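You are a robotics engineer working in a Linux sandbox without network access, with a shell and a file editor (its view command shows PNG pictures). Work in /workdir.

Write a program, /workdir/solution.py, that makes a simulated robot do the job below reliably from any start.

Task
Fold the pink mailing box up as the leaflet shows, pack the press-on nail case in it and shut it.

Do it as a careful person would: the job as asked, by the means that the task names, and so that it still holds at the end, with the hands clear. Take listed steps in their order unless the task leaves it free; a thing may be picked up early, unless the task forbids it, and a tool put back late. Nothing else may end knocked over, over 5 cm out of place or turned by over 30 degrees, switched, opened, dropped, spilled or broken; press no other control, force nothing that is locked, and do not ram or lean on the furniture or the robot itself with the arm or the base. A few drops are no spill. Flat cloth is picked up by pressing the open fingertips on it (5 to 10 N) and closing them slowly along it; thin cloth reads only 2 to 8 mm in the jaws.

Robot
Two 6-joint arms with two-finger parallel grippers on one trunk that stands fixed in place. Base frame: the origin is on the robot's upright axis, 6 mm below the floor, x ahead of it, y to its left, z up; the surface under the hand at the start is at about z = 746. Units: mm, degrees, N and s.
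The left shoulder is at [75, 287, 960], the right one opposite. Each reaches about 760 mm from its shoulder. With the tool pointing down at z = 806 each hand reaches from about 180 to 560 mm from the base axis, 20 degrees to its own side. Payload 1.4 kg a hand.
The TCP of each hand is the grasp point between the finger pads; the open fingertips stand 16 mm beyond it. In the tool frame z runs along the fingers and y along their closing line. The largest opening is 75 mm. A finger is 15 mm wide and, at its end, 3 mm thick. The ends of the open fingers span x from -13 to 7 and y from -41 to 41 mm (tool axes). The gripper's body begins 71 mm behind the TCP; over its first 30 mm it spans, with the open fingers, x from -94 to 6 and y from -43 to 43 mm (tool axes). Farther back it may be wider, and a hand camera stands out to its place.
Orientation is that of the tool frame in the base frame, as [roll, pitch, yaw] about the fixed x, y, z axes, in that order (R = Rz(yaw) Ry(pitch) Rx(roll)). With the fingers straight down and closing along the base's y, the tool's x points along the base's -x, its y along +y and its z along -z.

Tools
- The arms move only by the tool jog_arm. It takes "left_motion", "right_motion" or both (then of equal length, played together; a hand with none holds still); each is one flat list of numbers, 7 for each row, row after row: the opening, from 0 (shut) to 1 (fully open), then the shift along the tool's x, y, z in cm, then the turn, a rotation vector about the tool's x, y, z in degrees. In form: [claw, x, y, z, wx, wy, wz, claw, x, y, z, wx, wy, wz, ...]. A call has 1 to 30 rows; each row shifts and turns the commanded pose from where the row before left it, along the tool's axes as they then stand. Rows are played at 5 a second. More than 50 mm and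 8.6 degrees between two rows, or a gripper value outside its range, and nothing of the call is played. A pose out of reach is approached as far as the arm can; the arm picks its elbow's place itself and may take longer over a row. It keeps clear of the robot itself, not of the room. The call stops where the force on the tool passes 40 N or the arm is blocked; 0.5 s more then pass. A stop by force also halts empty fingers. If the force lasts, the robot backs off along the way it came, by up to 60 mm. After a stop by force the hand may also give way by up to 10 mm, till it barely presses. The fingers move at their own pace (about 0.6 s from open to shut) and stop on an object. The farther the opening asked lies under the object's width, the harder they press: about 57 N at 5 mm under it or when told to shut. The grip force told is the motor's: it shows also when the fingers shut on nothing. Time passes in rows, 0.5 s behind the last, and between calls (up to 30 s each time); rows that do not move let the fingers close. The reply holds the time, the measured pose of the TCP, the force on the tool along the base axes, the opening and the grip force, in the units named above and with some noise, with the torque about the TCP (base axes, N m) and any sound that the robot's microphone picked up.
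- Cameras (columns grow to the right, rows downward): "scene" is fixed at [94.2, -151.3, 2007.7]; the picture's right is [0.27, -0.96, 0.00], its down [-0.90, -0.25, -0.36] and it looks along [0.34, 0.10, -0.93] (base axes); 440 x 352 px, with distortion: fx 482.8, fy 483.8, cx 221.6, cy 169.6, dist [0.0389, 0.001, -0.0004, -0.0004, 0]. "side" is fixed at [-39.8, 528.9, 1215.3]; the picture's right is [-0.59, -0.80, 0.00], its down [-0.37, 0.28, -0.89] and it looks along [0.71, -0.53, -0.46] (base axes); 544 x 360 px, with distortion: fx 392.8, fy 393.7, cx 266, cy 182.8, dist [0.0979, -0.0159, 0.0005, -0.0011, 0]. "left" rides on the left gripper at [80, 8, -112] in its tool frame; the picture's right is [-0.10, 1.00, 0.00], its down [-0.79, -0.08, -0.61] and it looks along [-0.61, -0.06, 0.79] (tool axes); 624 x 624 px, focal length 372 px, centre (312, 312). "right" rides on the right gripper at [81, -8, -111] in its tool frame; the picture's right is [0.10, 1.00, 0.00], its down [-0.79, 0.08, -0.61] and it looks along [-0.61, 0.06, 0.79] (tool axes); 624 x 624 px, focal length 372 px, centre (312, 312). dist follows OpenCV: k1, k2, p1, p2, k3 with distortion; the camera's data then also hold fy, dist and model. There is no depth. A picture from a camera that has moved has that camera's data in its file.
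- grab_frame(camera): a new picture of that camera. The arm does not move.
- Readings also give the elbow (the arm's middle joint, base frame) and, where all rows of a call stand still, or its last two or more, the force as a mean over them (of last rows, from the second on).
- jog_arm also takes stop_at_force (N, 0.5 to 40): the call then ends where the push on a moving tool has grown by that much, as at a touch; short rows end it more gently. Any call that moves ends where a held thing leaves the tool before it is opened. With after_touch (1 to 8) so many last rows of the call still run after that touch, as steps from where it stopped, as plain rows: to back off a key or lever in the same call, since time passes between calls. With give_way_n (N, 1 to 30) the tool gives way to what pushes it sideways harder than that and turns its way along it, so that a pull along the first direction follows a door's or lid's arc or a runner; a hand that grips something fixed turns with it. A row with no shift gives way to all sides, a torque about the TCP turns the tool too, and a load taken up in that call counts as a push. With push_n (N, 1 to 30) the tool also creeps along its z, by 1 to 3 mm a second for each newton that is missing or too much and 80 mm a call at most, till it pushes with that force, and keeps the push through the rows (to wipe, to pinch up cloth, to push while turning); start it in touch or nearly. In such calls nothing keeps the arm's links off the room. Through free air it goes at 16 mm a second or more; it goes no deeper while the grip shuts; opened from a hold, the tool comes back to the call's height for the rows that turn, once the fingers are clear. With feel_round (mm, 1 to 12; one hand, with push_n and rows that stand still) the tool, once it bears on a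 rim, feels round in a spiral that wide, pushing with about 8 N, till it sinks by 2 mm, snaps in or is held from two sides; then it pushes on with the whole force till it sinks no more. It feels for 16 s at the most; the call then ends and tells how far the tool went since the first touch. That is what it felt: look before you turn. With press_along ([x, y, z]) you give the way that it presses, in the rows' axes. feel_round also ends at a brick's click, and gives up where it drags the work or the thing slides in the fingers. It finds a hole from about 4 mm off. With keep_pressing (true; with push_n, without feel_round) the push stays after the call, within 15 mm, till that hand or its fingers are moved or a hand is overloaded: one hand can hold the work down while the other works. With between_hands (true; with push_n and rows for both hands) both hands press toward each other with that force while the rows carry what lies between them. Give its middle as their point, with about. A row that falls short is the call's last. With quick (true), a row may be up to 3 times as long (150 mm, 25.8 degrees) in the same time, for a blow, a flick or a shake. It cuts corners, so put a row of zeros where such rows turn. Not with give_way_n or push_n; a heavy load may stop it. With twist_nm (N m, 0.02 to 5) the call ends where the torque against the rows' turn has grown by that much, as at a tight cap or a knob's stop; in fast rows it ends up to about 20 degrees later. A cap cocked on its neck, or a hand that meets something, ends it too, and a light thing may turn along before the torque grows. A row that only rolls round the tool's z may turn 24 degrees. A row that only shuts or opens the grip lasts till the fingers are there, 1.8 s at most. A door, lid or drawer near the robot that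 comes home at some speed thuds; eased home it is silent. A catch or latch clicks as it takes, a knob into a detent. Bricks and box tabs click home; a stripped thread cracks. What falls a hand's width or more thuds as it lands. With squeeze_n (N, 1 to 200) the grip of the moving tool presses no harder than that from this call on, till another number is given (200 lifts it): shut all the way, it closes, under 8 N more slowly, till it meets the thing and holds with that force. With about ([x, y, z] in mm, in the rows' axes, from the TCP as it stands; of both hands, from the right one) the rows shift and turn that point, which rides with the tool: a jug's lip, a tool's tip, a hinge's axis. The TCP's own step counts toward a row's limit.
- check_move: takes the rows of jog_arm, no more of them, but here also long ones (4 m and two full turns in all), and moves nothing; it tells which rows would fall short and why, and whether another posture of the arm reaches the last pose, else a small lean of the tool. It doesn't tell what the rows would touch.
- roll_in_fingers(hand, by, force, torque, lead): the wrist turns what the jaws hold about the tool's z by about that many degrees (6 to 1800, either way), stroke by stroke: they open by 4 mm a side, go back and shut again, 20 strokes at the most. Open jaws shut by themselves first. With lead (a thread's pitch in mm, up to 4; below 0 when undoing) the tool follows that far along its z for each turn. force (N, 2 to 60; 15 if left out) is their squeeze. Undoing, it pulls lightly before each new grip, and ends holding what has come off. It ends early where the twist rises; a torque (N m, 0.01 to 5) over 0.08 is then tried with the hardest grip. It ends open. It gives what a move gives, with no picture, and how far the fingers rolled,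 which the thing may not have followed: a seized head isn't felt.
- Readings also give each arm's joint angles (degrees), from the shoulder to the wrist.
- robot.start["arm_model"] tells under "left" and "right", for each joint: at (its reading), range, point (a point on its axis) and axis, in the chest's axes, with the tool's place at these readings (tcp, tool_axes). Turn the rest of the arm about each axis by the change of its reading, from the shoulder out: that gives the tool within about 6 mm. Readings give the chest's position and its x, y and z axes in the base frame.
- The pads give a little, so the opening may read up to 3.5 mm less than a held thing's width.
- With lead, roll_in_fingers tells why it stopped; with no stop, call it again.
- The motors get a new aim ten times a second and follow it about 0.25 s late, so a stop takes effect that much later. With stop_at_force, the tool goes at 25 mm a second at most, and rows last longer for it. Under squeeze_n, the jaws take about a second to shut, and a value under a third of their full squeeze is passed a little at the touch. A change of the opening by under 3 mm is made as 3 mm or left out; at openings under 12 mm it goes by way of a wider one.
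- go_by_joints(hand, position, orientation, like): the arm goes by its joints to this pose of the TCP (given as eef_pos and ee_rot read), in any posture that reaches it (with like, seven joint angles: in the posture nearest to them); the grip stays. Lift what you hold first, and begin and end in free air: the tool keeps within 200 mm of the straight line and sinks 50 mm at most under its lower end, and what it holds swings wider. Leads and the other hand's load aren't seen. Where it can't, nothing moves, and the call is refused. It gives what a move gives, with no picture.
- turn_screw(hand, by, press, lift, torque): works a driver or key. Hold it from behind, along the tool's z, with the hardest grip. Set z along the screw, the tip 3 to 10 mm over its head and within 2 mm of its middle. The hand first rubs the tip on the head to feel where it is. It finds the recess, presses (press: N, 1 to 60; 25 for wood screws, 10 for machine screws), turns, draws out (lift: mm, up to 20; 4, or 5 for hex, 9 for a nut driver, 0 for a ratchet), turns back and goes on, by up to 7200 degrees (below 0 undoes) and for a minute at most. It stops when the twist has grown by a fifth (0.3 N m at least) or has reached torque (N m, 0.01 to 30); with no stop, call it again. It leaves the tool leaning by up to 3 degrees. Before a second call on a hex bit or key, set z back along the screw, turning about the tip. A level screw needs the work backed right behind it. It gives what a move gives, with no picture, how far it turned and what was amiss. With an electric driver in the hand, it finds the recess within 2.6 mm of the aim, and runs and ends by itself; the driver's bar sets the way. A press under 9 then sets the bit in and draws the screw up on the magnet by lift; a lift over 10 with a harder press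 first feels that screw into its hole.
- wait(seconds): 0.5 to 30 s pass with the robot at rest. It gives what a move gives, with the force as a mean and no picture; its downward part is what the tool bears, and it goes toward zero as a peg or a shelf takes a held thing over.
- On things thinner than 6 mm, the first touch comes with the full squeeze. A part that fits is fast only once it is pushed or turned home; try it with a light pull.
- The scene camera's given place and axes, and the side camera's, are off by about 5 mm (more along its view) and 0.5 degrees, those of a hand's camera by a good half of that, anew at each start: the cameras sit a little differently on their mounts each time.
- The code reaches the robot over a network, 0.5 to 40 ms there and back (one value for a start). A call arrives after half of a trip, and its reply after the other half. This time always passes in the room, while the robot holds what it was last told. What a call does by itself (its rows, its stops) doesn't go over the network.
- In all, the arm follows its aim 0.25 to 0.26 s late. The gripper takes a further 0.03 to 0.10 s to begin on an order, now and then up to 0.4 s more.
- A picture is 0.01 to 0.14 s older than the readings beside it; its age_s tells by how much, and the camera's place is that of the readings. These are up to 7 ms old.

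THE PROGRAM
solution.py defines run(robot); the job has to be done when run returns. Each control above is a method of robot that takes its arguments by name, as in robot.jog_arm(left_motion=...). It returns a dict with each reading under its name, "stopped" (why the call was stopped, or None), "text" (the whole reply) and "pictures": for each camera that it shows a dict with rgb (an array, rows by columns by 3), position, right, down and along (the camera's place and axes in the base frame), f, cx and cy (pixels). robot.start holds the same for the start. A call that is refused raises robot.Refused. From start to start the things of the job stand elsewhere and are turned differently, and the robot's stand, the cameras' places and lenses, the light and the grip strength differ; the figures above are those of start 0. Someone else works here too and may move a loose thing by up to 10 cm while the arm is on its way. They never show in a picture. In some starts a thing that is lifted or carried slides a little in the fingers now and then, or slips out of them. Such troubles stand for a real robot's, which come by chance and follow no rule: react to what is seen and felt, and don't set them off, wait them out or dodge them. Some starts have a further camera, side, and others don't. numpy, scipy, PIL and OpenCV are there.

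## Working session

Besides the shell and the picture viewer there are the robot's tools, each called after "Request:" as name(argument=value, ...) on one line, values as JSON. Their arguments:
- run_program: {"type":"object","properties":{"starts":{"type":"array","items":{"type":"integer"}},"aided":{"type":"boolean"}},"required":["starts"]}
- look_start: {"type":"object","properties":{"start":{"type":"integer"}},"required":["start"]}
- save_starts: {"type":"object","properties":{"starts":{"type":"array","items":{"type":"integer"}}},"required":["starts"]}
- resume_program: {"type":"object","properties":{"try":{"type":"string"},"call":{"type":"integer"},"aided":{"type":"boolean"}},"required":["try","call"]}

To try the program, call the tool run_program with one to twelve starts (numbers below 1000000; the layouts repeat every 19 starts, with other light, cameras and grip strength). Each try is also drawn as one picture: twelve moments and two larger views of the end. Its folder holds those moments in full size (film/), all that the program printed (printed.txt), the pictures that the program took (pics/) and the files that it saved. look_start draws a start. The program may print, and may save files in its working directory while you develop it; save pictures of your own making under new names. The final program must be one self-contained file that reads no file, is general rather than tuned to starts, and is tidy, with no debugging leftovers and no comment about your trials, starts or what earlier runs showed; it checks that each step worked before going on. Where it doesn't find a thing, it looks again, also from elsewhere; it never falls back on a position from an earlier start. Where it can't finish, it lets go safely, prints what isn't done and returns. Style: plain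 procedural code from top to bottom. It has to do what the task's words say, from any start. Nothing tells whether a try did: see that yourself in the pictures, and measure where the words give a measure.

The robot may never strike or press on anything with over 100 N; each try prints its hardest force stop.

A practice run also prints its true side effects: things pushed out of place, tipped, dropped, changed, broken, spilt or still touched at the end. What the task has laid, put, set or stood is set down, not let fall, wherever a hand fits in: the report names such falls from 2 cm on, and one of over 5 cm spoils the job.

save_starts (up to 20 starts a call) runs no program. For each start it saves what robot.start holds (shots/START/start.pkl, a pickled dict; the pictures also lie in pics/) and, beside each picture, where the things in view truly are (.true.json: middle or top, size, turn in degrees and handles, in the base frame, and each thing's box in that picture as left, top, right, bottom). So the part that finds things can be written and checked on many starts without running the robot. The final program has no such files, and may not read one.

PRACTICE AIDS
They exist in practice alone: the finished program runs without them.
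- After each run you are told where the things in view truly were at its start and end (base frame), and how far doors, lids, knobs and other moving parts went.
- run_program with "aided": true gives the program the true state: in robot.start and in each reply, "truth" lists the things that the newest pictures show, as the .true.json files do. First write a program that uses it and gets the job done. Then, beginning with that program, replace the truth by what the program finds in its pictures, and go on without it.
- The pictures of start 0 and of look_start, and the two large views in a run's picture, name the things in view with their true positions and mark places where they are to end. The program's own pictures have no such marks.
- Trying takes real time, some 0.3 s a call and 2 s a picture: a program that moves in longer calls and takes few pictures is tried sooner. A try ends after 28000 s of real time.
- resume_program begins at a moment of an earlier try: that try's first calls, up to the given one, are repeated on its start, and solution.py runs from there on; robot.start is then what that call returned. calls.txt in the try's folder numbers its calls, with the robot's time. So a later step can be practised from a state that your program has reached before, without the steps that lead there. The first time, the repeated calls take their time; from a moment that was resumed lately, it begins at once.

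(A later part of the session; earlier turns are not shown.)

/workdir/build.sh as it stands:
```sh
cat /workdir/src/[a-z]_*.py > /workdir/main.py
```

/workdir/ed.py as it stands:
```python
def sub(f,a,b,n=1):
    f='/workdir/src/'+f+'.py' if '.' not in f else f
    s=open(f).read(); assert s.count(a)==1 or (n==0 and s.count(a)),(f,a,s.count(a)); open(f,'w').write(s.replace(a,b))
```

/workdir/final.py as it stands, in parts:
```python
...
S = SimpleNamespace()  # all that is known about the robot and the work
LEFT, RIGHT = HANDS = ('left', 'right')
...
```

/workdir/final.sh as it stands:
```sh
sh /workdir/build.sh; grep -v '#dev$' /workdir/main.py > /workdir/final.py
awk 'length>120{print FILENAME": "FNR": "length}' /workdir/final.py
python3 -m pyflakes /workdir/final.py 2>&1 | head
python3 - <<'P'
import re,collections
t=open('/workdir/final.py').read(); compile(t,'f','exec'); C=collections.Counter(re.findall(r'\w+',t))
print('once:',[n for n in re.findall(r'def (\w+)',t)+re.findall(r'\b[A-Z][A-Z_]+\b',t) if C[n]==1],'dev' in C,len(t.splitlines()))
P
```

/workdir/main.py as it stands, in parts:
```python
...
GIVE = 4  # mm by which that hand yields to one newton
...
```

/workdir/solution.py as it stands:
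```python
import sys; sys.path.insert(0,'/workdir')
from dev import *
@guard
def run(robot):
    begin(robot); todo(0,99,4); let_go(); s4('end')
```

Request:
run_program(starts=[9,28,68,2,87,111], aided=true)

```text
start 9: the program ran to its end; ended at 1004 s after 489 calls; force stops 0; side effects: none; picture: runs/121_start9/film.png
truly, at the start (base frame, mm): pink mailing box middle [426.0, -8.0, 732.0], turned 30.0 degrees; press-on nail case middle [610.0, -260.0, 741.0], turned 13.0 degrees; pink mailing box inside top [425.0, -6.0, 733.0], turned 30.0 degrees; pink mailing box lid middle [337.0, 145.0, 732.0], turned to 0.0 degrees (shut 90.0, open 0.0); pink mailing box back wall middle [380.0, 71.0, 732.0], turned to -0.0 degrees (shut 90.0, open 0.0); pink mailing box left lid wing middle [251.0, 98.0, 732.0], turned to 0.0 degrees (shut 90.0, open 0.0); pink mailing box left back ear middle [287.0, 16.0, 732.0], turned to 0.0 degrees (shut 90.0, open 0.0); pink mailing box lid flap middle [297.0, 215.0, 732.0], turned to 0.0 degrees (shut 90.0, open 0.0); pink mailing box left side middle [332.0, -62.0, 732.0], turned to 0.0 degrees (shut 90.0, open 0.0); pink mailing box right lid wing middle [421.0, 196.0, 732.0], turned to 0.0 degrees (shut 90.0, open 0.0); pink mailing box right back ear middle [474.0, 124.0, 732.0], turned to 0.0 degrees (shut 90.0, open 0.0); pink mailing box right side middle [519.0, 47.0, 732.0], turned to 0.0 degrees (shut 90.0, open 0.0); pink mailing box front wall middle [471.0, -86.0, 732.0], turned to -0.0 degrees (shut 90.0, open 0.0); pink mailing box left front ear middle [379.0, -142.0, 732.0], turned to -0.0 degrees (shut 90.0, open 0.0); pink mailing box wall top middle [484.0, -108.0, 732.0],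 turned to -0.0 degrees (shut 90.0, open 0.0); pink mailing box right front ear middle [566.0, -34.0, 732.0], turned to -0.0 degrees (shut 90.0, open 0.0)
truly, at the end (base frame, mm): pink mailing box middle [412.0, 2.0, 732.0], turned 15.0 degrees; press-on nail case middle [407.0, 4.0, 744.0], turned 15.0 degrees; pink mailing box inside top [412.0, 3.0, 733.0], turned 15.0 degrees; pink mailing box left front ear middle [372.0, -77.0, 753.0], turned to 89.5 degrees (shut 90.0, open 0.0); pink mailing box back wall middle [394.0, 69.0, 753.0], turned to 87.2 degrees (shut 90.0, open 0.0); pink mailing box wall top middle [429.0, -62.0, 775.0], turned to 91.0 degrees (shut 90.0, open 0.0); pink mailing box left back ear middle [335.0, 49.0, 753.0], turned to 89.3 degrees (shut 90.0, open 0.0); pink mailing box right back ear middle [456.0, 81.0, 753.0], turned to 89.3 degrees (shut 90.0, open 0.0); pink mailing box front wall middle [430.0, -65.0, 753.0], turned to 89.3 degrees (shut 90.0, open 0.0); pink mailing box inner wall middle [428.0, -59.0, 754.0], turned to 88.0 degrees (shut 90.0, open 0.0); pink mailing box lid flap middle [427.0, -54.0, 755.0], turned to 85.5 degrees (shut 90.0, open 0.0); pink mailing box left side middle [329.0, -21.0, 753.0], turned to 89.6 degrees (shut 90.0, open 0.0); pink mailing box left lid wing middle [334.0, -14.0, 757.0], turned to 96.6 degrees (shut 90.0, open 0.0); pink mailing box lid middle [411.0, 8.0, 773.0], turned to 94.1 degrees (shut 90.0, open 0.0); pink mailing box right front ear middle [487.0, -47.0, 753.0], turned to 89.5 degrees (shut 90.0, open 0.0); pink mailing box right lid wing middle [489.0, 27.0, 757.0], turned to 96.3 degrees (shut 90.0, open 0.0)
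truly, parts that move: pink mailing box lid turns from 90 (shut) to 0 (open) degrees: 0 at the start, 0 to 94.1 on the way, 94.1 at the end; pink mailing box back wall turns from 90 (shut) to 0 (open) degrees: -0 at the start, -0.6 to 90.7 on the way, 87.2 at the end; pink mailing box left lid wing turns from 90 (shut) to 0 (open) degrees: 0 at the start, 0 to 172 on the way, 96.6 at the end; pink mailing box left back ear turns from 90 (shut) to 0 (open) degrees: 0 at the start, -9.5 to 172 on the way, 89.3 at the end; pink mailing box lid flap turns from 90 (shut) to 0 (open) degrees: 0 at the start, 0 to 129.2 on the way, 85.5 at the end; pink mailing box left side turns from 90 (shut) to 0 (open) degrees: 0 at the start, 0 to 138.9 on the way, 89.6 at the end; pink mailing box right lid wing turns from 90 (shut) to 0 (open) degrees: 0 at the start, 0 to 172 on the way, 96.3 at the end; pink mailing box right back ear turns from 90 (shut) to 0 (open) degrees: 0 at the start, -17.8 to 172 on the way, 89.3 at the end
end | b 87 l 94 f 86 w 97 96 e 89 89 s 90 90 t 91 [412.   2. 730.  15.]

start 28: the program ran to its end; ended at 1105 s after 547 calls; force stops 0; side effects: none; picture: runs/121_start28/film.png
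truly, at the start (base frame, mm): pink mailing box middle [426.0, -8.0, 732.0], turned 30.0 degrees; press-on nail case middle [610.0, -260.0, 741.0], turned 13.0 degrees; pink mailing box inside top [425.0, -6.0, 733.0], turned 30.0 degrees; pink mailing box lid middle [337.0, 145.0, 732.0], turned to 0.0 degrees (shut 90.0, open 0.0); pink mailing box back wall middle [380.0, 71.0, 732.0], turned to -0.0 degrees (shut 90.0, open 0.0); pink mailing box left lid wing middle [251.0, 98.0, 732.0], turned to 0.0 degrees (shut 90.0, open 0.0); pink mailing box left back ear middle [287.0, 16.0, 732.0], turned to 0.0 degrees (shut 90.0, open 0.0); pink mailing box left front ear middle [379.0, -142.0, 732.0], turned to -0.0 degrees (shut 90.0, open 0.0); pink mailing box lid flap middle [297.0, 215.0, 732.0], turned to 0.0 degrees (shut 90.0, open 0.0); pink mailing box right lid wing middle [421.0, 196.0, 732.0], turned to 0.0 degrees (shut 90.0, open 0.0); pink mailing box left side middle [332.0, -62.0, 732.0], turned to 0.0 degrees (shut 90.0, open 0.0); pink mailing box right back ear middle [474.0, 124.0, 732.0], turned to 0.0 degrees (shut 90.0, open 0.0); pink mailing box inner wall middle [496.0, -129.0, 732.0], turned to 0.0 degrees (shut 90.0, open 0.0); pink mailing box wall top middle [484.0, -108.0, 732.0], turned to -0.0 degrees (shut 90.0, open 0.0); pink mailing box front wall middle [471.0, -86.0, 732.0], turned to -0.0 degrees (shut 90.0, open 0.0); pink mailing box right side middle [519.0, 47.0, 732.0], turned to 0.0 degrees (shut 90.0, open 0.0)
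truly, at the end (base frame, mm): pink mailing box middle [412.0, -10.0, 732.0], turned 18.0 degrees; press-on nail case middle [412.0, -4.0, 744.0], turned 17.0 degrees; pink mailing box inside top [412.0, -8.0, 733.0], turned 18.0 degrees; pink mailing box left front ear middle [376.0, -91.0, 754.0], turned to 89.5 degrees (shut 90.0, open 0.0); pink mailing box wall top middle [432.0, -73.0, 775.0], turned to 91.0 degrees (shut 90.0, open 0.0); pink mailing box back wall middle [391.0, 57.0, 753.0], turned to 87.2 degrees (shut 90.0, open 0.0); pink mailing box front wall middle [433.0, -76.0, 753.0], turned to 89.3 degrees (shut 90.0, open 0.0); pink mailing box inner wall middle [431.0, -69.0, 754.0], turned to 88.0 degrees (shut 90.0, open 0.0); pink mailing box lid flap middle [430.0, -65.0, 754.0], turned to 85.2 degrees (shut 90.0, open 0.0); pink mailing box left side middle [330.0, -36.0, 753.0], turned to 89.5 degrees (shut 90.0, open 0.0); pink mailing box left back ear middle [333.0, 34.0, 753.0], turned to 89.3 degrees (shut 90.0, open 0.0); pink mailing box left lid wing middle [335.0, -29.0, 757.0], turned to 97.1 degrees (shut 90.0, open 0.0); pink mailing box right back ear middle [452.0, 72.0, 753.0], turned to 89.3 degrees (shut 90.0, open 0.0); pink mailing box lid middle [410.0, -3.0, 773.0], turned to 94.4 degrees (shut 90.0, open 0.0); teal towel middle [423.0, 582.0, 759.0], its own corners [[325.0, 667.0, 731.0], [441.0, 582.0, 731.0], [557.0, 582.0, 731.0], [366.0, 616.0, 795.0]], 17% lying open; pink mailing box right front ear middle [489.0, -54.0, 753.0], turned to 89.5 degrees (shut 90.0, open 0.0)
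truly, parts that move: pink mailing box lid turns from 90 (shut) to 0 (open) degrees: 0 at the start, -0.1 to 94.4 on the way, 94.4 at the end; pink mailing box back wall turns from 90 (shut) to 0 (open) degrees: -0 at the start, -0.5 to 90.7 on the way, 87.2 at the end; pink mailing box left lid wing turns from 90 (shut) to 0 (open) degrees: 0 at the start, 0 to 172 on the way, 97.1 at the end; pink mailing box left back ear turns from 90 (shut) to 0 (open) degrees: 0 at the start, -7 to 172 on the way, 89.3 at the end; pink mailing box left front ear turns from 90 (shut) to 0 (open) degrees: -0 at the start, -7 to 172 on the way, 89.5 at the end; pink mailing box lid flap turns from 90 (shut) to 0 (open) degrees: 0 at the start, 0 to 123.1 on the way, 85.2 at the end; pink mailing box right lid wing turns from 90 (shut) to 0 (open) degrees: 0 at the start, 0 to 172 on the way, 97.1 at the end; pink mailing box left side turns from 90 (shut) to 0 (open) degrees: 0 at the start, 0 to 137.3 on the way, 89.5 at the end
end | b 87 l 94 f 85 w 97 97 e 89 89 s 90 90 t 91 [412. -10. 730.  18.]

start 68: the program ran to its end; ended at 999 s after 477 calls; force stops 1, the hardest at 40 N; side effects: none; picture: runs/121_start68/film.png
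truly, at the start (base frame, mm): pink mailing box middle [525.0, 154.0, 745.0], turned 16.0 degrees; press-on nail case middle [633.0, -125.0, 754.0], turned -11.0 degrees; pink mailing box inside top [525.0, 155.0, 746.0], turned 16.0 degrees; pink mailing box left back ear middle [397.0, 211.0, 745.0], turned to 0.0 degrees (shut 90.0, open 0.0); pink mailing box left side middle [421.0, 124.0, 745.0], turned to 0.0 degrees (shut 90.0, open 0.0); pink mailing box left lid wing middle [382.0, 299.0, 745.0], turned to 0.0 degrees (shut 90.0, open 0.0); pink mailing box left front ear middle [447.0, 35.0, 745.0], turned to -0.0 degrees (shut 90.0, open 0.0); pink mailing box back wall middle [501.0, 241.0, 745.0], turned to -0.0 degrees (shut 90.0, open 0.0); pink mailing box lid middle [477.0, 323.0, 745.0], turned to 0.0 degrees (shut 90.0, open 0.0); pink mailing box front wall middle [550.0, 66.0, 745.0], turned to -0.0 degrees (shut 90.0, open 0.0); pink mailing box lid flap middle [455.0, 401.0, 745.0], turned to 0.0 degrees (shut 90.0, open 0.0); pink mailing box wall top middle [557.0, 42.0, 745.0], turned to -0.0 degrees (shut 90.0, open 0.0); pink mailing box inner wall middle [564.0, 19.0, 745.0], turned to 0.0 degrees (shut 90.0, open 0.0); pink mailing box right back ear middle [605.0, 270.0, 745.0], turned to 0.0 degrees (shut 90.0, open 0.0); pink mailing box right lid wing middle [571.0, 353.0, 745.0], turned to 0.0 degrees (shut 90.0, open 0.0); pink mailing box right side middle [629.0, 183.0, 745.0], turned to 0.0 degrees (shut 90.0, open 0.0)
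truly, at the end (base frame, mm): pink mailing box middle [421.0, -10.0, 745.0], turned 15.0 degrees; press-on nail case middle [420.0, -7.0, 757.0], turned 17.0 degrees; pink mailing box inside top [421.0, -8.0, 746.0], turned 15.0 degrees; pink mailing box left front ear middle [381.0, -89.0, 766.0], turned to 89.5 degrees (shut 90.0, open 0.0); pink mailing box wall top middle [438.0, -74.0, 788.0], turned to 89.7 degrees (shut 90.0, open 0.0); pink mailing box front wall middle [439.0, -77.0, 766.0], turned to 89.3 degrees (shut 90.0, open 0.0); pink mailing box inner wall middle [437.0, -70.0, 767.0], turned to 89.3 degrees (shut 90.0, open 0.0); pink mailing box back wall middle [403.0, 58.0, 766.0], turned to 87.2 degrees (shut 90.0, open 0.0); pink mailing box lid flap middle [436.0, -66.0, 768.0], turned to 85.4 degrees (shut 90.0, open 0.0); pink mailing box left side middle [338.0, -33.0, 766.0], turned to 89.5 degrees (shut 90.0, open 0.0); pink mailing box left back ear middle [344.0, 38.0, 766.0], turned to 89.3 degrees (shut 90.0, open 0.0); pink mailing box left lid wing middle [343.0, -26.0, 770.0], turned to 97.7 degrees (shut 90.0, open 0.0); pink mailing box right back ear middle [464.0, 70.0, 766.0], turned to 89.3 degrees (shut 90.0, open 0.0); pink mailing box lid middle [419.0, -3.0, 786.0], turned to 94.1 degrees (shut 90.0, open 0.0); pink mailing box right front ear middle [496.0, -58.0, 766.0], turned to 89.5 degrees (shut 90.0, open 0.0); pink mailing box right lid wing middle [498.0, 15.0, 770.0], turned to 96.4 degrees (shut 90.0, open 0.0)
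truly, parts that move: pink mailing box left back ear turns from 90 (shut) to 0 (open) degrees: 0 at the start, -7.9 to 172 on the way, 89.3 at the end; pink mailing box left side turns from 90 (shut) to 0 (open) degrees: 0 at the start, 0 to 137.8 on the way, 89.5 at the end; pink mailing box left lid wing turns from 90 (shut) to 0 (open) degrees: 0 at the start, 0 to 172 on the way, 97.7 at the end; pink mailing box left front ear turns from 90 (shut) to 0 (open) degrees: -0 at the start, -7.9 to 172 on the way, 89.5 at the end; pink mailing box back wall turns from 90 (shut) to 0 (open) degrees: -0 at the start, -0.6 to 90.7 on the way, 87.2 at the end; pink mailing box lid turns from 90 (shut) to 0 (open) degrees: 0 at the start, -0.1 to 94.1 on the way, 94.1 at the end; pink mailing box front wall turns from 90 (shut) to 0 (open) degrees: -0 at the start, -0.2 to 91 on the way, 89.3 at the end; pink mailing box lid flap turns from 90 (shut) to 0 (open) degrees: 0 at the start, 0 to 124.1 on the way, 85.4 at the end
Trouble with the left side: left hand, stopped in row 2 (left hand): the force on the tool passed its limit at 40 N (the readings are from after the stop); the commanded pose is now the measured one
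end | b 87 l 94 f 85 w 98 96 e 89 89 s 90 90 t 90 [421. -10. 744.  15.]

start 2: the program ran to its end; ended at 1023 s after 491 calls; force stops 0; side effects: none; picture: runs/121_start2/film.png
truly, at the start (base frame, mm): pink mailing box middle [470.0, 251.0, 740.0], turned 53.0 degrees; press-on nail case middle [680.0, -36.0, 750.0], turned -99.0 degrees; pink mailing box inside top [469.0, 252.0, 742.0], turned 53.0 degrees; pink mailing box left back ear middle [333.0, 219.0, 740.0], turned to 0.0 degrees (shut 90.0, open 0.0); pink mailing box left lid wing middle [268.0, 280.0, 740.0], turned to 0.0 degrees (shut 90.0, open 0.0); pink mailing box back wall middle [397.0, 305.0, 740.0], turned to -0.0 degrees (shut 90.0, open 0.0); pink mailing box lid middle [329.0, 357.0, 740.0], turned to 0.0 degrees (shut 90.0, open 0.0); pink mailing box left side middle [405.0, 164.0, 740.0], turned to 0.0 degrees (shut 90.0, open 0.0); pink mailing box lid flap middle [264.0, 405.0, 740.0], turned to 0.0 degrees (shut 90.0, open 0.0); pink mailing box right lid wing middle [385.0, 437.0, 740.0], turned to 0.0 degrees (shut 90.0, open 0.0); pink mailing box right back ear middle [462.0, 391.0, 740.0], turned to 0.0 degrees (shut 90.0, open 0.0); pink mailing box left front ear middle [479.0, 109.0, 740.0], turned to -0.0 degrees (shut 90.0, open 0.0); pink mailing box front wall middle [543.0, 196.0, 740.0], turned to -0.0 degrees (shut 90.0, open 0.0); pink mailing box right side middle [535.0, 337.0, 740.0], turned to 0.0 degrees (shut 90.0, open 0.0); pink mailing box wall top middle [562.0, 182.0, 740.0], turned to -0.0 degrees (shut 90.0, open 0.0); pink mailing box inner wall middle [582.0, 167.0, 740.0], turned to 0.0 degrees (shut 90.0, open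 0.0)
truly, at the end (base frame, mm): pink mailing box middle [432.0, 44.0, 740.0], turned 14.0 degrees; press-on nail case middle [429.0, 45.0, 753.0], turned -165.0 degrees; pink mailing box inside top [432.0, 46.0, 742.0], turned 14.0 degrees; pink mailing box left back ear middle [355.0, 93.0, 762.0], turned to 89.4 degrees (shut 90.0, open 0.0); pink mailing box back wall middle [415.0, 113.0, 762.0], turned to 87.2 degrees (shut 90.0, open 0.0); pink mailing box right back ear middle [477.0, 124.0, 762.0], turned to 89.4 degrees (shut 90.0, open 0.0); pink mailing box lid middle [430.0, 51.0, 782.0], turned to 93.7 degrees (shut 90.0, open 0.0); pink mailing box left lid wing middle [353.0, 30.0, 766.0], turned to 97.0 degrees (shut 90.0, open 0.0); pink mailing box left side middle [348.0, 23.0, 762.0], turned to 89.3 degrees (shut 90.0, open 0.0); pink mailing box left front ear middle [390.0, -34.0, 762.0], turned to 89.5 degrees (shut 90.0, open 0.0); pink mailing box wall top middle [448.0, -20.0, 784.0], turned to 86.4 degrees (shut 90.0, open 0.0); pink mailing box right lid wing middle [510.0, 69.0, 766.0], turned to 92.5 degrees (shut 90.0, open 0.0); pink mailing box front wall middle [449.0, -23.0, 762.0], turned to 89.3 degrees (shut 90.0, open 0.0); pink mailing box right side middle [516.0, 65.0, 762.0], turned to 89.3 degrees (shut 90.0, open 0.0); pink mailing box inner wall middle [447.0, -16.0, 763.0], turned to 92.7 degrees (shut 90.0, open 0.0); pink mailing box lid flap middle [446.0, -12.0, 764.0], turned to 85.8 degrees (shut 90.0, open 0.0)
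truly, parts that move: pink mailing box left back ear turns from 90 (shut) to 0 (open) degrees: 0 at the start, -16.3 to 172 on the way, 89.4 at the end; pink mailing box left lid wing turns from 90 (shut) to 0 (open) degrees: 0 at the start, 0 to 172 on the way, 97 at the end; pink mailing box back wall turns from 90 (shut) to 0 (open) degrees: -0 at the start, -0.5 to 90.8 on the way, 87.2 at the end; pink mailing box lid turns from 90 (shut) to 0 (open) degrees: 0 at the start, 0 to 93.7 on the way, 93.7 at the end; pink mailing box left side turns from 90 (shut) to 0 (open) degrees: 0 at the start, 0 to 141.8 on the way, 89.3 at the end; pink mailing box lid flap turns from 90 (shut) to 0 (open) degrees: 0 at the start, 0 to 122.2 on the way, 85.8 at the end; pink mailing box right lid wing turns from 90 (shut) to 0 (open) degrees: 0 at the start, 0 to 172 on the way, 92.5 at the end; pink mailing box right back ear turns from 90 (shut) to 0 (open) degrees: 0 at the start, -7.5 to 172 on the way, 89.4 at the end
end | b 87 l 94 f 86 w 97 92 e 89 89 s 89 89 t 86 [432.  44. 738.  14.]

start 87: the program ran to its end; ended at 1270 s after 613 calls; force stops 0; side effects: none; picture: runs/121_start87/film.png
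truly, at the start (base frame, mm): pink mailing box middle [525.0, 154.0, 745.0], turned 16.0 degrees; press-on nail case middle [633.0, -125.0, 754.0], turned -11.0 degrees; pink mailing box inside top [525.0, 155.0, 746.0], turned 16.0 degrees; pink mailing box left back ear middle [397.0, 211.0, 745.0], turned to 0.0 degrees (shut 90.0, open 0.0); pink mailing box left lid wing middle [382.0, 299.0, 745.0], turned to 0.0 degrees (shut 90.0, open 0.0); pink mailing box left side middle [421.0, 124.0, 745.0], turned to 0.0 degrees (shut 90.0, open 0.0); pink mailing box back wall middle [500.0, 241.0, 745.0], turned to -0.0 degrees (shut 90.0, open 0.0); pink mailing box lid middle [477.0, 323.0, 745.0], turned to 0.0 degrees (shut 90.0, open 0.0); pink mailing box lid flap middle [455.0, 401.0, 745.0], turned to 0.0 degrees (shut 90.0, open 0.0); pink mailing box left front ear middle [447.0, 35.0, 745.0], turned to -0.0 degrees (shut 90.0, open 0.0); pink mailing box front wall middle [550.0, 67.0, 745.0], turned to -0.0 degrees (shut 90.0, open 0.0); pink mailing box right lid wing middle [571.0, 353.0, 745.0], turned to 0.0 degrees (shut 90.0, open 0.0); pink mailing box right back ear middle [604.0, 270.0, 745.0], turned to 0.0 degrees (shut 90.0, open 0.0); pink mailing box wall top middle [557.0, 43.0, 745.0], turned to -0.0 degrees (shut 90.0, open 0.0); pink mailing box right side middle [629.0, 184.0, 745.0], turned to 0.0 degrees (shut 90.0, open 0.0); pink mailing box inner wall middle [564.0, 19.0, 745.0], turned to 0.0 degrees (shut 90.0, open 0.0)
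truly, at the end (base frame, mm): pink mailing box middle [429.0, 19.0, 745.0], turned 15.0 degrees; press-on nail case middle [429.0, 22.0, 757.0], turned 13.0 degrees; pink mailing box inside top [428.0, 21.0, 746.0], turned 15.0 degrees; pink mailing box back wall middle [410.0, 87.0, 766.0], turned to 87.2 degrees (shut 90.0, open 0.0); pink mailing box left back ear middle [351.0, 66.0, 766.0], turned to 89.4 degrees (shut 90.0, open 0.0); pink mailing box left front ear middle [389.0, -60.0, 767.0], turned to 89.5 degrees (shut 90.0, open 0.0); pink mailing box right back ear middle [471.0, 100.0, 766.0], turned to 89.3 degrees (shut 90.0, open 0.0); pink mailing box wall top middle [446.0, -44.0, 788.0], turned to 87.7 degrees (shut 90.0, open 0.0); pink mailing box lid middle [427.0, 26.0, 787.0], turned to 93.8 degrees (shut 90.0, open 0.0); pink mailing box front wall middle [447.0, -48.0, 766.0], turned to 89.3 degrees (shut 90.0, open 0.0); pink mailing box inner wall middle [445.0, -41.0, 767.0], turned to 91.4 degrees (shut 90.0, open 0.0); pink mailing box left lid wing middle [350.0, 3.0, 771.0], turned to 97.6 degrees (shut 90.0, open 0.0); pink mailing box lid flap middle [444.0, -36.0, 768.0], turned to 85.8 degrees (shut 90.0, open 0.0); pink mailing box left side middle [345.0, -4.0, 766.0], turned to 89.3 degrees (shut 90.0, open 0.0); pink mailing box right lid wing middle [505.0, 45.0, 771.0], turned to 96.5 degrees (shut 90.0, open 0.0); pink mailing box right side middle [512.0, 42.0, 766.0], turned to 89.3 degrees (shut 90.0, open 0.0)
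truly, parts that move: pink mailing box left back ear turns from 90 (shut) to 0 (open) degrees: 0 at the start, -6.9 to 172 on the way, 89.4 at the end; pink mailing box left lid wing turns from 90 (shut) to 0 (open) degrees: 0 at the start, 0 to 172 on the way, 97.6 at the end; pink mailing box left side turns from 90 (shut) to 0 (open) degrees: 0 at the start, 0 to 137.2 on the way, 89.3 at the end; pink mailing box back wall turns from 90 (shut) to 0 (open) degrees: -0 at the start, -0.6 to 90.8 on the way, 87.2 at the end; pink mailing box lid turns from 90 (shut) to 0 (open) degrees: 0 at the start, -0.1 to 93.8 on the way, 93.8 at the end; pink mailing box lid flap turns from 90 (shut) to 0 (open) degrees: 0 at the start, 0 to 123.8 on the way, 85.8 at the end; pink mailing box left front ear turns from 90 (shut) to 0 (open) degrees: -0 at the start, -6.9 to 172 on the way, 89.5 at the end; pink mailing box front wall turns from 90 (shut) to 0 (open) degrees: -0 at the start, -0.6 to 91 on the way, 89.3 at the end
Trouble with the left side: it does not look done
end | b 87 l 94 f 86 w 98 96 e 89 89 s 89 89 t 88 [429.  19. 744.  16.]

start 111: the program ran to its end; ended at 994 s after 487 calls; force stops 0; side effects: none; picture: runs/121_start111/film.png
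truly, at the start (base frame, mm): pink mailing box middle [347.0, 76.0, 744.0], turned 40.0 degrees; press-on nail case middle [381.0, -203.0, 754.0], turned 118.0 degrees; pink mailing box inside top [346.0, 77.0, 746.0], turned 40.0 degrees; pink mailing box right back ear middle [371.0, 214.0, 744.0], turned to 0.0 degrees (shut 90.0, open 0.0); pink mailing box left front ear middle [325.0, -65.0, 744.0], turned to -0.0 degrees (shut 90.0, open 0.0); pink mailing box back wall middle [288.0, 145.0, 744.0], turned to -0.0 degrees (shut 90.0, open 0.0); pink mailing box right lid wing middle [306.0, 276.0, 744.0], turned to 0.0 degrees (shut 90.0, open 0.0); pink mailing box right side middle [429.0, 146.0, 744.0], turned to 0.0 degrees (shut 90.0, open 0.0); pink mailing box lid middle [233.0, 210.0, 744.0], turned to 0.0 degrees (shut 90.0, open 0.0); pink mailing box left side middle [265.0, 6.0, 744.0], turned to 0.0 degrees (shut 90.0, open 0.0); pink mailing box wall top middle [422.0, -12.0, 744.0], turned to -0.0 degrees (shut 90.0, open 0.0); pink mailing box inner wall middle [438.0, -31.0, 744.0], turned to 0.0 degrees (shut 90.0, open 0.0); pink mailing box front wall middle [406.0, 7.0, 744.0], turned to -0.0 degrees (shut 90.0, open 0.0); pink mailing box lid flap middle [180.0, 272.0, 744.0], turned to 0.0 degrees (shut 90.0, open 0.0); pink mailing box left back ear middle [206.0, 74.0, 744.0], turned to 0.0 degrees (shut 90.0, open 0.0); pink mailing box right front ear middle [489.0, 75.0, 744.0], turned to -0.0 degrees (shut 90.0, open 0.0)
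truly, at the end (base frame, mm): pink mailing box middle [421.0, -7.0, 744.0], turned 14.0 degrees; press-on nail case middle [417.0, -7.0, 757.0], turned -166.0 degrees; pink mailing box inside top [421.0, -5.0, 746.0], turned 14.0 degrees; pink mailing box left front ear middle [380.0, -86.0, 766.0], turned to 89.5 degrees (shut 90.0, open 0.0); pink mailing box wall top middle [438.0, -71.0, 787.0], turned to 89.4 degrees (shut 90.0, open 0.0); pink mailing box back wall middle [404.0, 61.0, 766.0], turned to 87.2 degrees (shut 90.0, open 0.0); pink mailing box front wall middle [439.0, -74.0, 766.0], turned to 89.3 degrees (shut 90.0, open 0.0); pink mailing box left back ear middle [345.0, 41.0, 766.0], turned to 89.3 degrees (shut 90.0, open 0.0); pink mailing box inner wall middle [437.0, -67.0, 766.0], turned to 89.6 degrees (shut 90.0, open 0.0); pink mailing box lid flap middle [436.0, -63.0, 768.0], turned to 85.6 degrees (shut 90.0, open 0.0); pink mailing box left side middle [337.0, -29.0, 766.0], turned to 89.4 degrees (shut 90.0, open 0.0); pink mailing box left lid wing middle [343.0, -23.0, 770.0], turned to 98.0 degrees (shut 90.0, open 0.0); pink mailing box right back ear middle [465.0, 72.0, 766.0], turned to 89.3 degrees (shut 90.0, open 0.0); pink mailing box lid middle [420.0, 0.0, 786.0], turned to 93.9 degrees (shut 90.0, open 0.0); pink mailing box right front ear middle [496.0, -56.0, 766.0], turned to 89.5 degrees (shut 90.0, open 0.0); leaflet middle [668.0, 216.0, 875.0], turned -60.0 degrees
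truly, parts that move: pink mailing box right back ear turns from 90 (shut) to 0 (open) degrees: 0 at the start, -8.7 to 172 on the way, 89.3 at the end; pink mailing box left front ear turns from 90 (shut) to 0 (open) degrees: -0 at the start, -8.5 to 172 on the way, 89.5 at the end; pink mailing box back wall turns from 90 (shut) to 0 (open) degrees: -0 at the start, -0.7 to 90.7 on the way, 87.2 at the end; pink mailing box right lid wing turns from 90 (shut) to 0 (open) degrees: 0 at the start, 0 to 172 on the way, 96.9 at the end; pink mailing box right side turns from 90 (shut) to 0 (open) degrees: 0 at the start, 0 to 138.1 on the way, 89.4 at the end; pink mailing box lid turns from 90 (shut) to 0 (open) degrees: 0 at the start, 0 to 93.9 on the way, 93.9 at the end; pink mailing box left side turns from 90 (shut) to 0 (open) degrees: 0 at the start, 0 to 138 on the way, 89.4 at the end; pink mailing box wall top turns from 90 (shut) to 0 (open) degrees: -0 at the start, -0.7 to 93.3 on the way, 89.4 at the end
end | b 87 l 94 f 86 w 98 97 e 89 89 s 89 89 t 89 [421.  -7. 742.  15.]
```

```bash
cd /workdir && for r in runs/121_*; do echo == $r; awk '/ arc w/{p=1} p{print} /done the front wall/{exit}' $r/dev.txt | grep -E 'over|pinch \[|SOUND|press' | sed -E 's/\. / /g; s/\.\]/]/g; s/ +/ /g; s/ ?over ([0-9]+) .* e [0-9]+ ([0-9]+).*/o\1:\2/; s/ ?pinch \[.* ([-0-9]+)\] w([0-9]+) F.*\| ([0-9 ]+) \| s.*/P\1w\2(\3)/; s/ ?press .*\| [0-9]+ ([0-9]+) [0-9]+ \| s.*/\1/; s/.*SOUND.*/click/' | tr '\n' ' '; echo; grep ' tuck ' $r/dev.txt | sed -E 's/.* L \[[^]]* ([-0-9]+)\. +([-0-9]+)\.\] \| b ([0-9]+) l ([0-9]+).*/\1:\2/' | tr '\n' ' '; grep -E '^  off' $r/dev.txt | cut -c8-22 | tr '\n' ' '; echo; done; grep -E 'side[LR] [lr]' runs/121_start87/dev.txt | cut -c1-130;  grep -E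 'side[LR] [lr]|stop' runs/121_start68/dev.txt | cut -c1-130
```

```text
== runs/121_start111
o56:94 o50:94 o47:94 o45:94 o36:94 o24:94 P7w8(91 59 120) 60 60 click 90 92 92 93 
23:11 23:11 23:11 23:11 27:2 26:2 26:0 27:-0 27:-0 28:1 29:4 29:7 30:12 30:19 30:26 30:32 30:38 29:44 28:48 28:51 28:54  b 87 l 88 f 90  b 87 l 94 f 86 
== runs/121_start2
o56:95 o50:95 o46:95 o34:95 o20:95 P5w9(91 59 120) 60 60 click 86 90 90 
22:20 22:20 22:20 22:20 27:11 24:11 24:5 27:-0 30:0 30:5 31:12 32:20 32:29 31:39 31:47 30:55 29:61 27:64  b 87 l 90 f 89  b 87 l 90 f 89 
== runs/121_start28
o57:94 o51:94 o47:94 o43:94 o35:94 o23:94 P6w8(91 59 120) 60 60 click 90 93 95 95 
23:13 23:13 23:13 23:13 28:4 27:5 27:5 28:6 29:7 29:11 30:15 29:21 30:26 31:33 31:41 31:49 29:56 29:61 28:65  b 87 l 89 f 89  b 87 l 89 f 89 
== runs/121_start68
o57:96 o51:96 o47:96 o33:96 o18:96 P6w9(91 58 121) 59 59 72 click 91 92 93 94 
22:38 21:38 21:38 21:38 27:25 25:25 24:20 27:15 28:14 29:16 29:20 30:25 30:31 30:38 30:44 29:50  b 87 l 88 f 90  b 87 l 88 f 90 
== runs/121_start87
o57:95 o53:95 o51:95 o48:95 o42:95 o27:95 P6w9(91 59 121) 59 60 72 click 87 90 90 91 
23:9 23:9 23:9 23:9 27:2 27:2 27:1 27:1 28:1 29:3 31:8 30:15 31:21 29:29 30:34 29:39 29:43 29:47 27:50  b 86 l 87 f 90  b 87 l 90 f 89 
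== runs/121_start9
o57:114 o50:111 o45:115 o33:95 o21:93 P6w8(91 59 120) 59 60 click 90 93 95 95 
22:12 22:12 22:12 22:12 27:1 27:1 27:1 28:2 29:4 31:7 31:15 31:23 31:31 31:40 31:48  b 86 l 87 f 90  b 87 l 93 f 86 
  sideL l fan20 est 0 true 0 
  sideL l fan20 est 1 true 0  [-2.3 -5.5] 0/52 L15 -0/50 0/45 0/29
  sideL l fan20 est 1 true 1  [-0.5 -6.5] 0/54 L16 0/46 0/46 1/40 1/0
  sideL l fan20 est 22 true 19  [ 2.2 -6.6] 1/51 L16 1/44 1/41 18/41 46/40
  sideL l fan20 est 34 true 31  [-1.  -5.1] L-1 19/44 19/44 36/41 64/38
  sideL l fan20 est 43 true 40  [-1.  -5.4] L-1 33/40 34/38 51/34 79/32
  sideL l fan20 est 33 true 14  -0/62 14/43 14/33 14/29 14/25 14/25 14/18 14/14
  sideL l fan20 est 17 true 13  [ 1.7 -5.5] L8 -0/39 0/26 0/0
  sideL l fan20 est 25 true 23 
  sideL l fan20 est 15 true 13  [-1.  -5.4] L6 -0/44 -0/31 10/0
  sideL l fan20 est 26 true 22  [ 1.3 -4.9] L-2 13/44 13/41 29/40 57/38
  sideL l fan20 est 30 true 28  [-0.1 -5.2] L-0 22/44 23/38 40/38 68/36
  sideL l fan20 est 46 true 43  [-1.6 -5.3] L-1 28/44 32/36 51/34 86/30
  sideL l fan20 est 79 true 78  58/59 94/38 113/33 128/28 133/25 133/25 137/20 137/15
  sideR l fan-10 est 0 true 0 
  sideR l fan-10 est 6 true 6  [-3.  -7.2] 0/52 0/52 0/52 L19 0/45 0/45 20/44 6/0
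  sideR l fan-10 est 24 true 23  [-4.4 -6.9] 6/54 6/54 6/54 L18 6/46 6/45 26/40 53/38
  sideR l fan-10 est 34 true 33  [-2.6 -6.1] L-1 23/41 23/41 39/38 68/36
  sideR l fan-10 est 54 true 53  [-4.6 -6.6] L0 43/35 88/2 102/3
  sideR l fan-10 est 79 true 78  74/44 98/34 107/31 113/30 124/26 130/23 137/19 137/16
  sideL l fan10 est 0 true 0 
  sideL l fan10 est 24 true 18  [-1.3 -4.3] 0/52 L13 1/45 0/45 18/44 45/39
  sideL l fan10 est 34 true 30  [-0.1 -4.1] L-1 18/43 18/43 34/42 62/38
  stop 102 stopped in row 2 (left hand): the force on the tool passed its limit at 40 N (the readings are from after the stop); th
Trouble with the left side: left hand, stopped in row 2 (left hand): the force on the tool passed its limit at 40 N (the readings 
  sideL l fan10 est 33 true 31  [ 0.9 -4.7] L-1 30/37
  sideL l fan10 est 53 true 51  [ 1.7 -4.7] L-1 39/32 62/19 98/3
  sideL l fan10 est 80 true 78  64/55 95/38 114/33 127/28 133/25 133/25 137/21 138/15
  sideR l fan-10 est 0 true 0 
  sideR l fan-10 est 20 true 19  [-2.4 -7.4] 0/52 0/52 0/52 L20 1/43 1/43 19/40 46/38
  sideR l fan-10 est 34 true 30  [-4.1 -7.7] L0 19/42 19/41 35/40 62/38
  sideR l fan-10 est 40 true 38  [-3.4 -7.9] L0 30/40 30/39 47/36 76/34
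  sideR l fan-10 est 78 true 76  82/36 98/33 104/33 115/29 126/25 125/25 135/20 136/15
```

```bash
cd /workdir && python3 - <<'P'
from ed import sub
sub('h_lid',"/ GIVE - S.force[LEFT][2], 0, 7)","/ GIVE - S.force[LEFT][2], 0, 8)")
P
sh final.sh; cp final.py solution.py; cp final.py tmp/final_122.py; diff tmp/final_110.py final.py | head -150
```

```text
python3.13: No module named pyflakes
once: ['run', 'INTER_LINEAR', 'BORDER_REPLICATE', 'BORDER_CONSTANT'] False 1681
756c756
<     go(hand, p - UP, force=force, point=point, rows=3)
---
>     go(hand, p - UP, force=force, point=point, rows=5)
1186a1187,1189
>     def hold_side(opening):
>         go(LEFT, pinned, None, opening, .9 * PIN, brace(opening + 3), rows=3, wait=3, squeeze=10)
> 
1200,1201c1203,1205
<         path(RIGHT, vec(x, -105, 68), opening=60, point=toe(60), wait=2)
<         path(RIGHT, vec(x, -32, 68), point=toe(60), mm=8)
---
>         path(RIGHT, vec(x, -130, 30), opening=60, point=brace(60), wait=2)
>         path(RIGHT, vec(x, -96, 31), point=brace(60), mm=8)
>         path(RIGHT, vec(x, -71, 36), tool(-35), 50, vec(0, 5, 1), brace(50), rows=8, wait=2)
1211c1215,1216
<     go(LEFT, at(LEFT, brace(75)), None, 49, .9 * PIN, brace(52), rows=3, wait=3, squeeze=10)
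---
>     pinned = at(LEFT, brace(75))
>     hold_side(49)
1213c1218
<         path(RIGHT, vec(x, -36, 40), tool(-25), 44, -3 * UP, toe(44), rows=5)
---
>         path(RIGHT, vec(x, -38, 42), tool(-30), 40, vec(0, 5, -3), toe(40), rows=5)
1218,1220c1223,1226
<     for force in np.linspace(10, 18, 22).clip(0, 14.5):
<         z = at(RIGHT, toe(52))[2]
<         if z < 34:
---
>     point, push = toe(S.opening[RIGHT]), 4 if curled else 1
>     for count in range(22):
>         z = at(RIGHT, point)[2]
>         if z < 31:
1222c1228,1230
<         go(RIGHT, vec(x, -38, z), force=vec(0, 1, -force), point=toe(52), rows=2, wait=15)
---
>         if count > 2 and count % 2:  # eased, an ear that is caught under the inner wall springs free
>             path(RIGHT, vec(x, -44, z + 5), point=point, rows=3, wait=3)
>         go(RIGHT, vec(x, -38, z), force=vec(0, push, -min(10 + .4 * count, 14.5)), point=point, rows=2, wait=15)
1223a1232
>     hold_side(58)
1229,1230c1238
<     go(RIGHT, at(RIGHT), tool(0), 0, -2 * UP, rows=2, wait=5, squeeze=60)
<     need(7 < width(RIGHT) < 26, 'the front wall is not doubled')
---
>     need(pinch_at_foot(tool(0)), 'the front wall is not doubled')
1236a1245,1254
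> def pinch_at_foot(R):
>     """Shut the right fingers on the doubled wall; where they have ridden up, work them down it."""
>     for _ in range(4):
>         go(RIGHT, at(RIGHT), R, 0, -2 * UP, rows=2, wait=5, squeeze=60)
>         if at(RIGHT)[2] < 15:
>             return 7 < width(RIGHT) < 26
>         go(RIGHT, at(RIGHT) * [1, 1, 0] + 8 * UP, R, width(RIGHT) + 10, -5 * UP, rows=4, wait=2)
>     return False
> 
> 
1410a1429
> GIVE = 4  # mm by which that hand yields to one newton
1484,1486c1503,1507
<     def rock(turn, touch, back=85, push=0, down=0):
<         """Rock the left hand on its finger behind the back wall till the other one stops the lid at `turn`."""
<         change = rx(np.degrees((over_lid(back=back, lid=turn - back) - touch) / SPAN))
---
>     def rock(turn, touch, back=85, push=0):
>         """Keep the left heel low behind the back wall, and rock on it till the toe stops the lid at `turn`."""
>         down = np.clip(.8 * (at(LEFT, heel)[2] - 27) / GIVE - S.force[LEFT][2], 0, 8)
>         sink = GIVE * (down + S.force[LEFT][2])
>         change = rx(np.degrees((over_lid(back=back, lid=turn - back) - touch - sink) / SPAN))
1540c1561
<         rock(goal + (goal > 158), touch, push=min(2.5, 1 + count / 2), down=1)
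---
>         rock(goal + (goal > 158), touch, push=min(2.5, 1 + count / 2))
1548c1569
<         rock(171, touch, 86, 2.5 * share, 2)
---
>         rock(171, touch, 86, 2.5 * share)
1551d1571
<     outcomes = (170, 90), (178, 88), (163, 60), (155, 45)
1553c1573
<         if look_at_lid(*outcomes) > 175:
---
>         if look_at_lid((170, 90), (178, 88), (163, 60), (155, 45)) > 175:
1555,1557c1575,1576
<         rock(goal, touch, 86, down=2)
<     rock(158, touch)
<     need(look_at_lid(*outcomes) > 165, 'the flap does not go in')
---
>         rock(goal, touch, 86)
>     path(LEFT, at(LEFT) + [0, 4, 8], rows=4)
```

Request:
run_program(starts=[114,115,116,117,118,119,120,121,122,123])

```text
start 114: the program ran to its end; ended at 1039 s after 506 calls; force stops 1, the hardest at 40 N; side effects: none; picture: runs/122_start114/film.png
truly, at the start (base frame, mm): pink mailing box middle [484.0, 27.0, 748.0], turned 38.0 degrees; press-on nail case middle [670.0, -242.0, 757.0], turned -140.0 degrees; pink mailing box inside top [482.0, 29.0, 749.0], turned 38.0 degrees; pink mailing box left lid wing middle [296.0, 107.0, 748.0], turned to 0.0 degrees (shut 90.0, open 0.0); pink mailing box left back ear middle [343.0, 31.0, 748.0], turned to 0.0 degrees (shut 90.0, open 0.0); pink mailing box lid middle [374.0, 165.0, 748.0], turned to 0.0 degrees (shut 90.0, open 0.0); pink mailing box back wall middle [427.0, 98.0, 748.0], turned to -0.0 degrees (shut 90.0, open 0.0); pink mailing box lid flap middle [324.0, 229.0, 748.0], turned to 0.0 degrees (shut 90.0, open 0.0); pink mailing box left side middle [399.0, -40.0, 748.0], turned to 0.0 degrees (shut 90.0, open 0.0); pink mailing box left front ear middle [456.0, -113.0, 748.0], turned to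 -0.0 degrees (shut 90.0, open 0.0); pink mailing box right lid wing middle [449.0, 228.0, 748.0], turned to 0.0 degrees (shut 90.0, open 0.0); pink mailing box right back ear middle [512.0, 165.0, 748.0], turned to 0.0 degrees (shut 90.0, open 0.0); pink mailing box right side middle [568.0, 94.0, 748.0], turned to 0.0 degrees (shut 90.0, open 0.0); pink mailing box front wall middle [540.0, -44.0, 748.0], turned to -0.0 degrees (shut 90.0, open 0.0); pink mailing box wall top middle [555.0, -63.0, 748.0], turned to -0.0 degrees (shut 90.0, open 0.0); pink mailing box inner wall middle [570.0, -83.0, 748.0], turned to 0.0 degrees (shut 90.0, open 0.0)
truly, at the end (base frame, mm): pink mailing box middle [426.0, -16.0, 748.0], turned 14.0 degrees; press-on nail case middle [428.0, -13.0, 760.0], turned -165.0 degrees; pink mailing box inside top [426.0, -14.0, 749.0], turned 14.0 degrees; pink mailing box left front ear middle [385.0, -95.0, 770.0], turned to 89.5 degrees (shut 90.0, open 0.0); pink mailing box wall top middle [443.0, -80.0, 791.0], turned to 90.6 degrees (shut 90.0, open 0.0); pink mailing box front wall middle [443.0, -83.0, 770.0], turned to 89.3 degrees (shut 90.0, open 0.0); pink mailing box inner wall middle [442.0, -76.0, 770.0], turned to 88.5 degrees (shut 90.0, open 0.0); pink mailing box left side middle [342.0, -38.0, 770.0], turned to 89.5 degrees (shut 90.0, open 0.0); pink mailing box lid flap middle [441.0, -72.0, 771.0], turned to 85.4 degrees (shut 90.0, open 0.0); pink mailing box left lid wing middle [348.0, -31.0, 773.0], turned to 97.1 degrees (shut 90.0, open 0.0); pink mailing box back wall middle [409.0, 52.0, 770.0], turned to 87.2 degrees (shut 90.0, open 0.0); pink mailing box left back ear middle [349.0, 32.0, 770.0],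 turned to 89.3 degrees (shut 90.0, open 0.0); pink mailing box right back ear middle [470.0, 63.0, 770.0], turned to 89.6 degrees (shut 90.0, open 0.0); pink mailing box lid middle [424.0, -9.0, 789.0], turned to 94.2 degrees (shut 90.0, open 0.0); pink mailing box right front ear middle [500.0, -65.0, 770.0], turned to 89.5 degrees (shut 90.0, open 0.0); teal towel middle [442.0, 613.0, 775.0], its own corners [[346.0, 699.0, 747.0], [460.0, 612.0, 747.0], [576.0, 610.0, 747.0], [386.0, 647.0, 811.0]], 17% lying open
truly, parts that move: pink mailing box left lid wing turns from 90 (shut) to 0 (open) degrees: 0 at the start, 0 to 172 on the way, 97.1 at the end; pink mailing box left back ear turns from 90 (shut) to 0 (open) degrees: 0 at the start, -10.3 to 172 on the way, 89.3 at the end; pink mailing box lid turns from 90 (shut) to 0 (open) degrees: 0 at the start, 0 to 94.2 on the way, 94.2 at the end; pink mailing box back wall turns from 90 (shut) to 0 (open) degrees: -0 at the start, -0.5 to 90.8 on the way, 87.2 at the end; pink mailing box lid flap turns from 90 (shut) to 0 (open) degrees: 0 at the start, 0 to 126.3 on the way, 85.4 at the end; pink mailing box left side turns from 90 (shut) to 0 (open) degrees: 0 at the start, 0 to 139.5 on the way, 89.5 at the end; pink mailing box left front ear turns from 90 (shut) to 0 (open) degrees: -0 at the start, -10.3 to 172 on the way, 89.5 at the end; pink mailing box right lid wing turns from 90 (shut) to 0 (open) degrees: 0 at the start, 0 to 172 on the way, 92.2 at the end
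Trouble with the right side: left hand, stopped in row 18 (left hand): the force on the tool passed its limit at 40 N (the readings are from after the stop); the commanded pose is now the measured one

start 115: the program ran to its end; ended at 1087 s after 519 calls; force stops 0; side effects: none; picture: runs/122_start115/film.png
truly, at the start (base frame, mm): pink mailing box middle [491.0, 52.0, 736.0], turned 46.0 degrees; press-on nail case middle [602.0, -168.0, 746.0], turned 167.0 degrees; pink mailing box inside top [490.0, 53.0, 738.0], turned 46.0 degrees; pink mailing box lid flap middle [305.0, 230.0, 736.0], turned to 0.0 degrees (shut 90.0, open 0.0); pink mailing box right lid wing middle [430.0, 247.0, 736.0], turned to 0.0 degrees (shut 90.0, open 0.0); teal towel middle [514.0, 640.0, 763.0], its own corners [[426.0, 735.0, 736.0], [531.0, 637.0, 736.0], [646.0, 624.0, 736.0], [460.0, 679.0, 800.0]], 17% lying open; pink mailing box lid middle [364.0, 174.0, 736.0], turned to 0.0 degrees (shut 90.0, open 0.0); pink mailing box right back ear middle [501.0, 192.0, 736.0], turned to 0.0 degrees (shut 90.0, open 0.0); pink mailing box left lid wing middle [294.0, 105.0, 736.0], turned to 0.0 degrees (shut 90.0, open 0.0)
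truly, at the end (base frame, mm): pink mailing box middle [426.0, -1.0, 736.0], turned 17.0 degrees; press-on nail case middle [423.0, 2.0, 749.0], turned -164.0 degrees; pink mailing box inside top [426.0, 1.0, 738.0], turned 17.0 degrees; pink mailing box left front ear middle [388.0, -81.0, 758.0], turned to 89.5 degrees (shut 90.0, open 0.0); pink mailing box back wall middle [406.0, 66.0, 758.0], turned to 87.2 degrees (shut 90.0, open 0.0); pink mailing box left back ear middle [348.0, 45.0, 758.0], turned to 89.3 degrees (shut 90.0, open 0.0); pink mailing box wall top middle [445.0, -64.0, 779.0], turned to 88.9 degrees (shut 90.0, open 0.0); pink mailing box right back ear middle [467.0, 80.0, 758.0], turned to 89.3 degrees (shut 90.0, open 0.0); pink mailing box front wall middle [446.0, -67.0, 758.0], turned to 89.3 degrees (shut 90.0, open 0.0); pink mailing box inner wall middle [444.0, -61.0, 758.0], turned to 90.1 degrees (shut 90.0, open 0.0); pink mailing box left side middle [343.0, -26.0, 758.0], turned to 89.5 degrees (shut 90.0, open 0.0); pink mailing box lid flap middle [443.0, -56.0, 758.0], turned to 85.1 degrees (shut 90.0, open 0.0); pink mailing box left lid wing middle [348.0, -19.0, 761.0], turned to 98.1 degrees (shut 90.0, open 0.0); pink mailing box lid middle [424.0, 6.0, 777.0], turned to 94.5 degrees (shut 90.0, open 0.0); pink mailing box right front ear middle [502.0, -47.0, 758.0], turned to 89.5 degrees (shut 90.0, open 0.0); pink mailing box right lid wing middle [501.0, 27.0, 761.0], turned to 97.1 degrees (shut 90.0, open 0.0)
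truly, parts that move: pink mailing box lid flap turns from 90 (shut) to 0 (open) degrees: 0 at the start, 0 to 122 on the way, 85.1 at the end; pink mailing box right lid wing turns from 90 (shut) to 0 (open) degrees: 0 at the start, 0 to 172 on the way, 97.1 at the end; pink mailing box lid turns from 90 (shut) to 0 (open) degrees: 0 at the start, -0.1 to 94.5 on the way, 94.5 at the end; pink mailing box right back ear turns from 90 (shut) to 0 (open) degrees: 0 at the start, -7.1 to 172 on the way, 89.3 at the end; pink mailing box left lid wing turns from 90 (shut) to 0 (open) degrees: 0 at the start, 0 to 172 on the way, 98.1 at the end; pink mailing box back wall turns from 90 (shut) to 0 (open) degrees: -0 at the start, -0.6 to 90.8 on the way, 87.2 at the end; pink mailing box left back ear turns from 90 (shut) to 0 (open) degrees: 0 at the start, -16.2 to 172 on the way, 89.3 at the end; pink mailing box right side turns from 90 (shut) to 0 (open) degrees: 0 at the start, 0 to 137.4 on the way, 89.6 at the end

start 116: the program ran to its end; ended at 1189 s after 542 calls; force stops 0; side effects: none; picture: runs/122_start116/film.png
truly, at the start (base frame, mm): pink mailing box middle [470.0, 251.0, 740.0], turned 53.0 degrees; press-on nail case middle [680.0, -36.0, 750.0], turned -99.0 degrees; pink mailing box inside top [468.0, 252.0, 742.0], turned 53.0 degrees; pink mailing box left back ear middle [333.0, 219.0, 740.0], turned to 0.0 degrees (shut 90.0, open 0.0); pink mailing box left lid wing middle [268.0, 280.0, 740.0], turned to 0.0 degrees (shut 90.0, open 0.0); pink mailing box back wall middle [397.0, 305.0, 740.0], turned to -0.0 degrees (shut 90.0, open 0.0); pink mailing box lid middle [329.0, 357.0, 740.0], turned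 to 0.0 degrees (shut 90.0, open 0.0); pink mailing box left side middle [405.0, 164.0, 740.0], turned to 0.0 degrees (shut 90.0, open 0.0); pink mailing box lid flap middle [264.0, 405.0, 740.0], turned to 0.0 degrees (shut 90.0, open 0.0); pink mailing box right lid wing middle [385.0, 437.0, 740.0], turned to 0.0 degrees (shut 90.0, open 0.0); pink mailing box right back ear middle [462.0, 391.0, 740.0], turned to 0.0 degrees (shut 90.0, open 0.0); pink mailing box left front ear middle [479.0, 109.0, 740.0], turned to -0.0 degrees (shut 90.0, open 0.0); pink mailing box front wall middle [543.0, 197.0, 740.0], turned to -0.0 degrees (shut 90.0, open 0.0); pink mailing box right side middle [535.0, 338.0, 740.0], turned to 0.0 degrees (shut 90.0, open 0.0); pink mailing box wall top middle [562.0, 182.0, 740.0], turned to -0.0 degrees (shut 90.0, open 0.0); pink mailing box inner wall middle [582.0, 167.0, 740.0], turned to 0.0 degrees (shut 90.0, open 0.0)
truly, at the end (base frame, mm): pink mailing box middle [430.0, 51.0, 740.0], turned 16.0 degrees; press-on nail case middle [428.0, 56.0, 753.0], turned -162.0 degrees; pink mailing box inside top [429.0, 52.0, 742.0], turned 16.0 degrees; pink mailing box left back ear middle [352.0, 97.0, 762.0], turned to 89.4 degrees (shut 90.0, open 0.0); pink mailing box back wall middle [410.0, 118.0, 762.0], turned to 87.2 degrees (shut 90.0, open 0.0); pink mailing box right back ear middle [471.0, 131.0, 762.0], turned to 89.5 degrees (shut 90.0, open 0.0); pink mailing box lid middle [428.0, 57.0, 782.0], turned to 93.9 degrees (shut 90.0, open 0.0); pink mailing box left lid wing middle [352.0, 33.0, 766.0], turned to 97.7 degrees (shut 90.0, open 0.0); pink mailing box left side middle [346.0, 27.0, 762.0], turned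 to 89.3 degrees (shut 90.0, open 0.0); pink mailing box left front ear middle [391.0, -29.0, 762.0], turned to 89.5 degrees (shut 90.0, open 0.0); pink mailing box right lid wing middle [508.0, 78.0, 766.0], turned to 87.4 degrees (shut 90.0, open 0.0); pink mailing box wall top middle [448.0, -13.0, 784.0], turned to 87.2 degrees (shut 90.0, open 0.0); pink mailing box right side middle [513.0, 75.0, 762.0], turned to 89.3 degrees (shut 90.0, open 0.0); pink mailing box front wall middle [449.0, -16.0, 762.0], turned to 89.3 degrees (shut 90.0, open 0.0); pink mailing box inner wall middle [447.0, -9.0, 763.0], turned to 91.8 degrees (shut 90.0, open 0.0); pink mailing box lid flap middle [446.0, -5.0, 764.0], turned to 85.7 degrees (shut 90.0, open 0.0)
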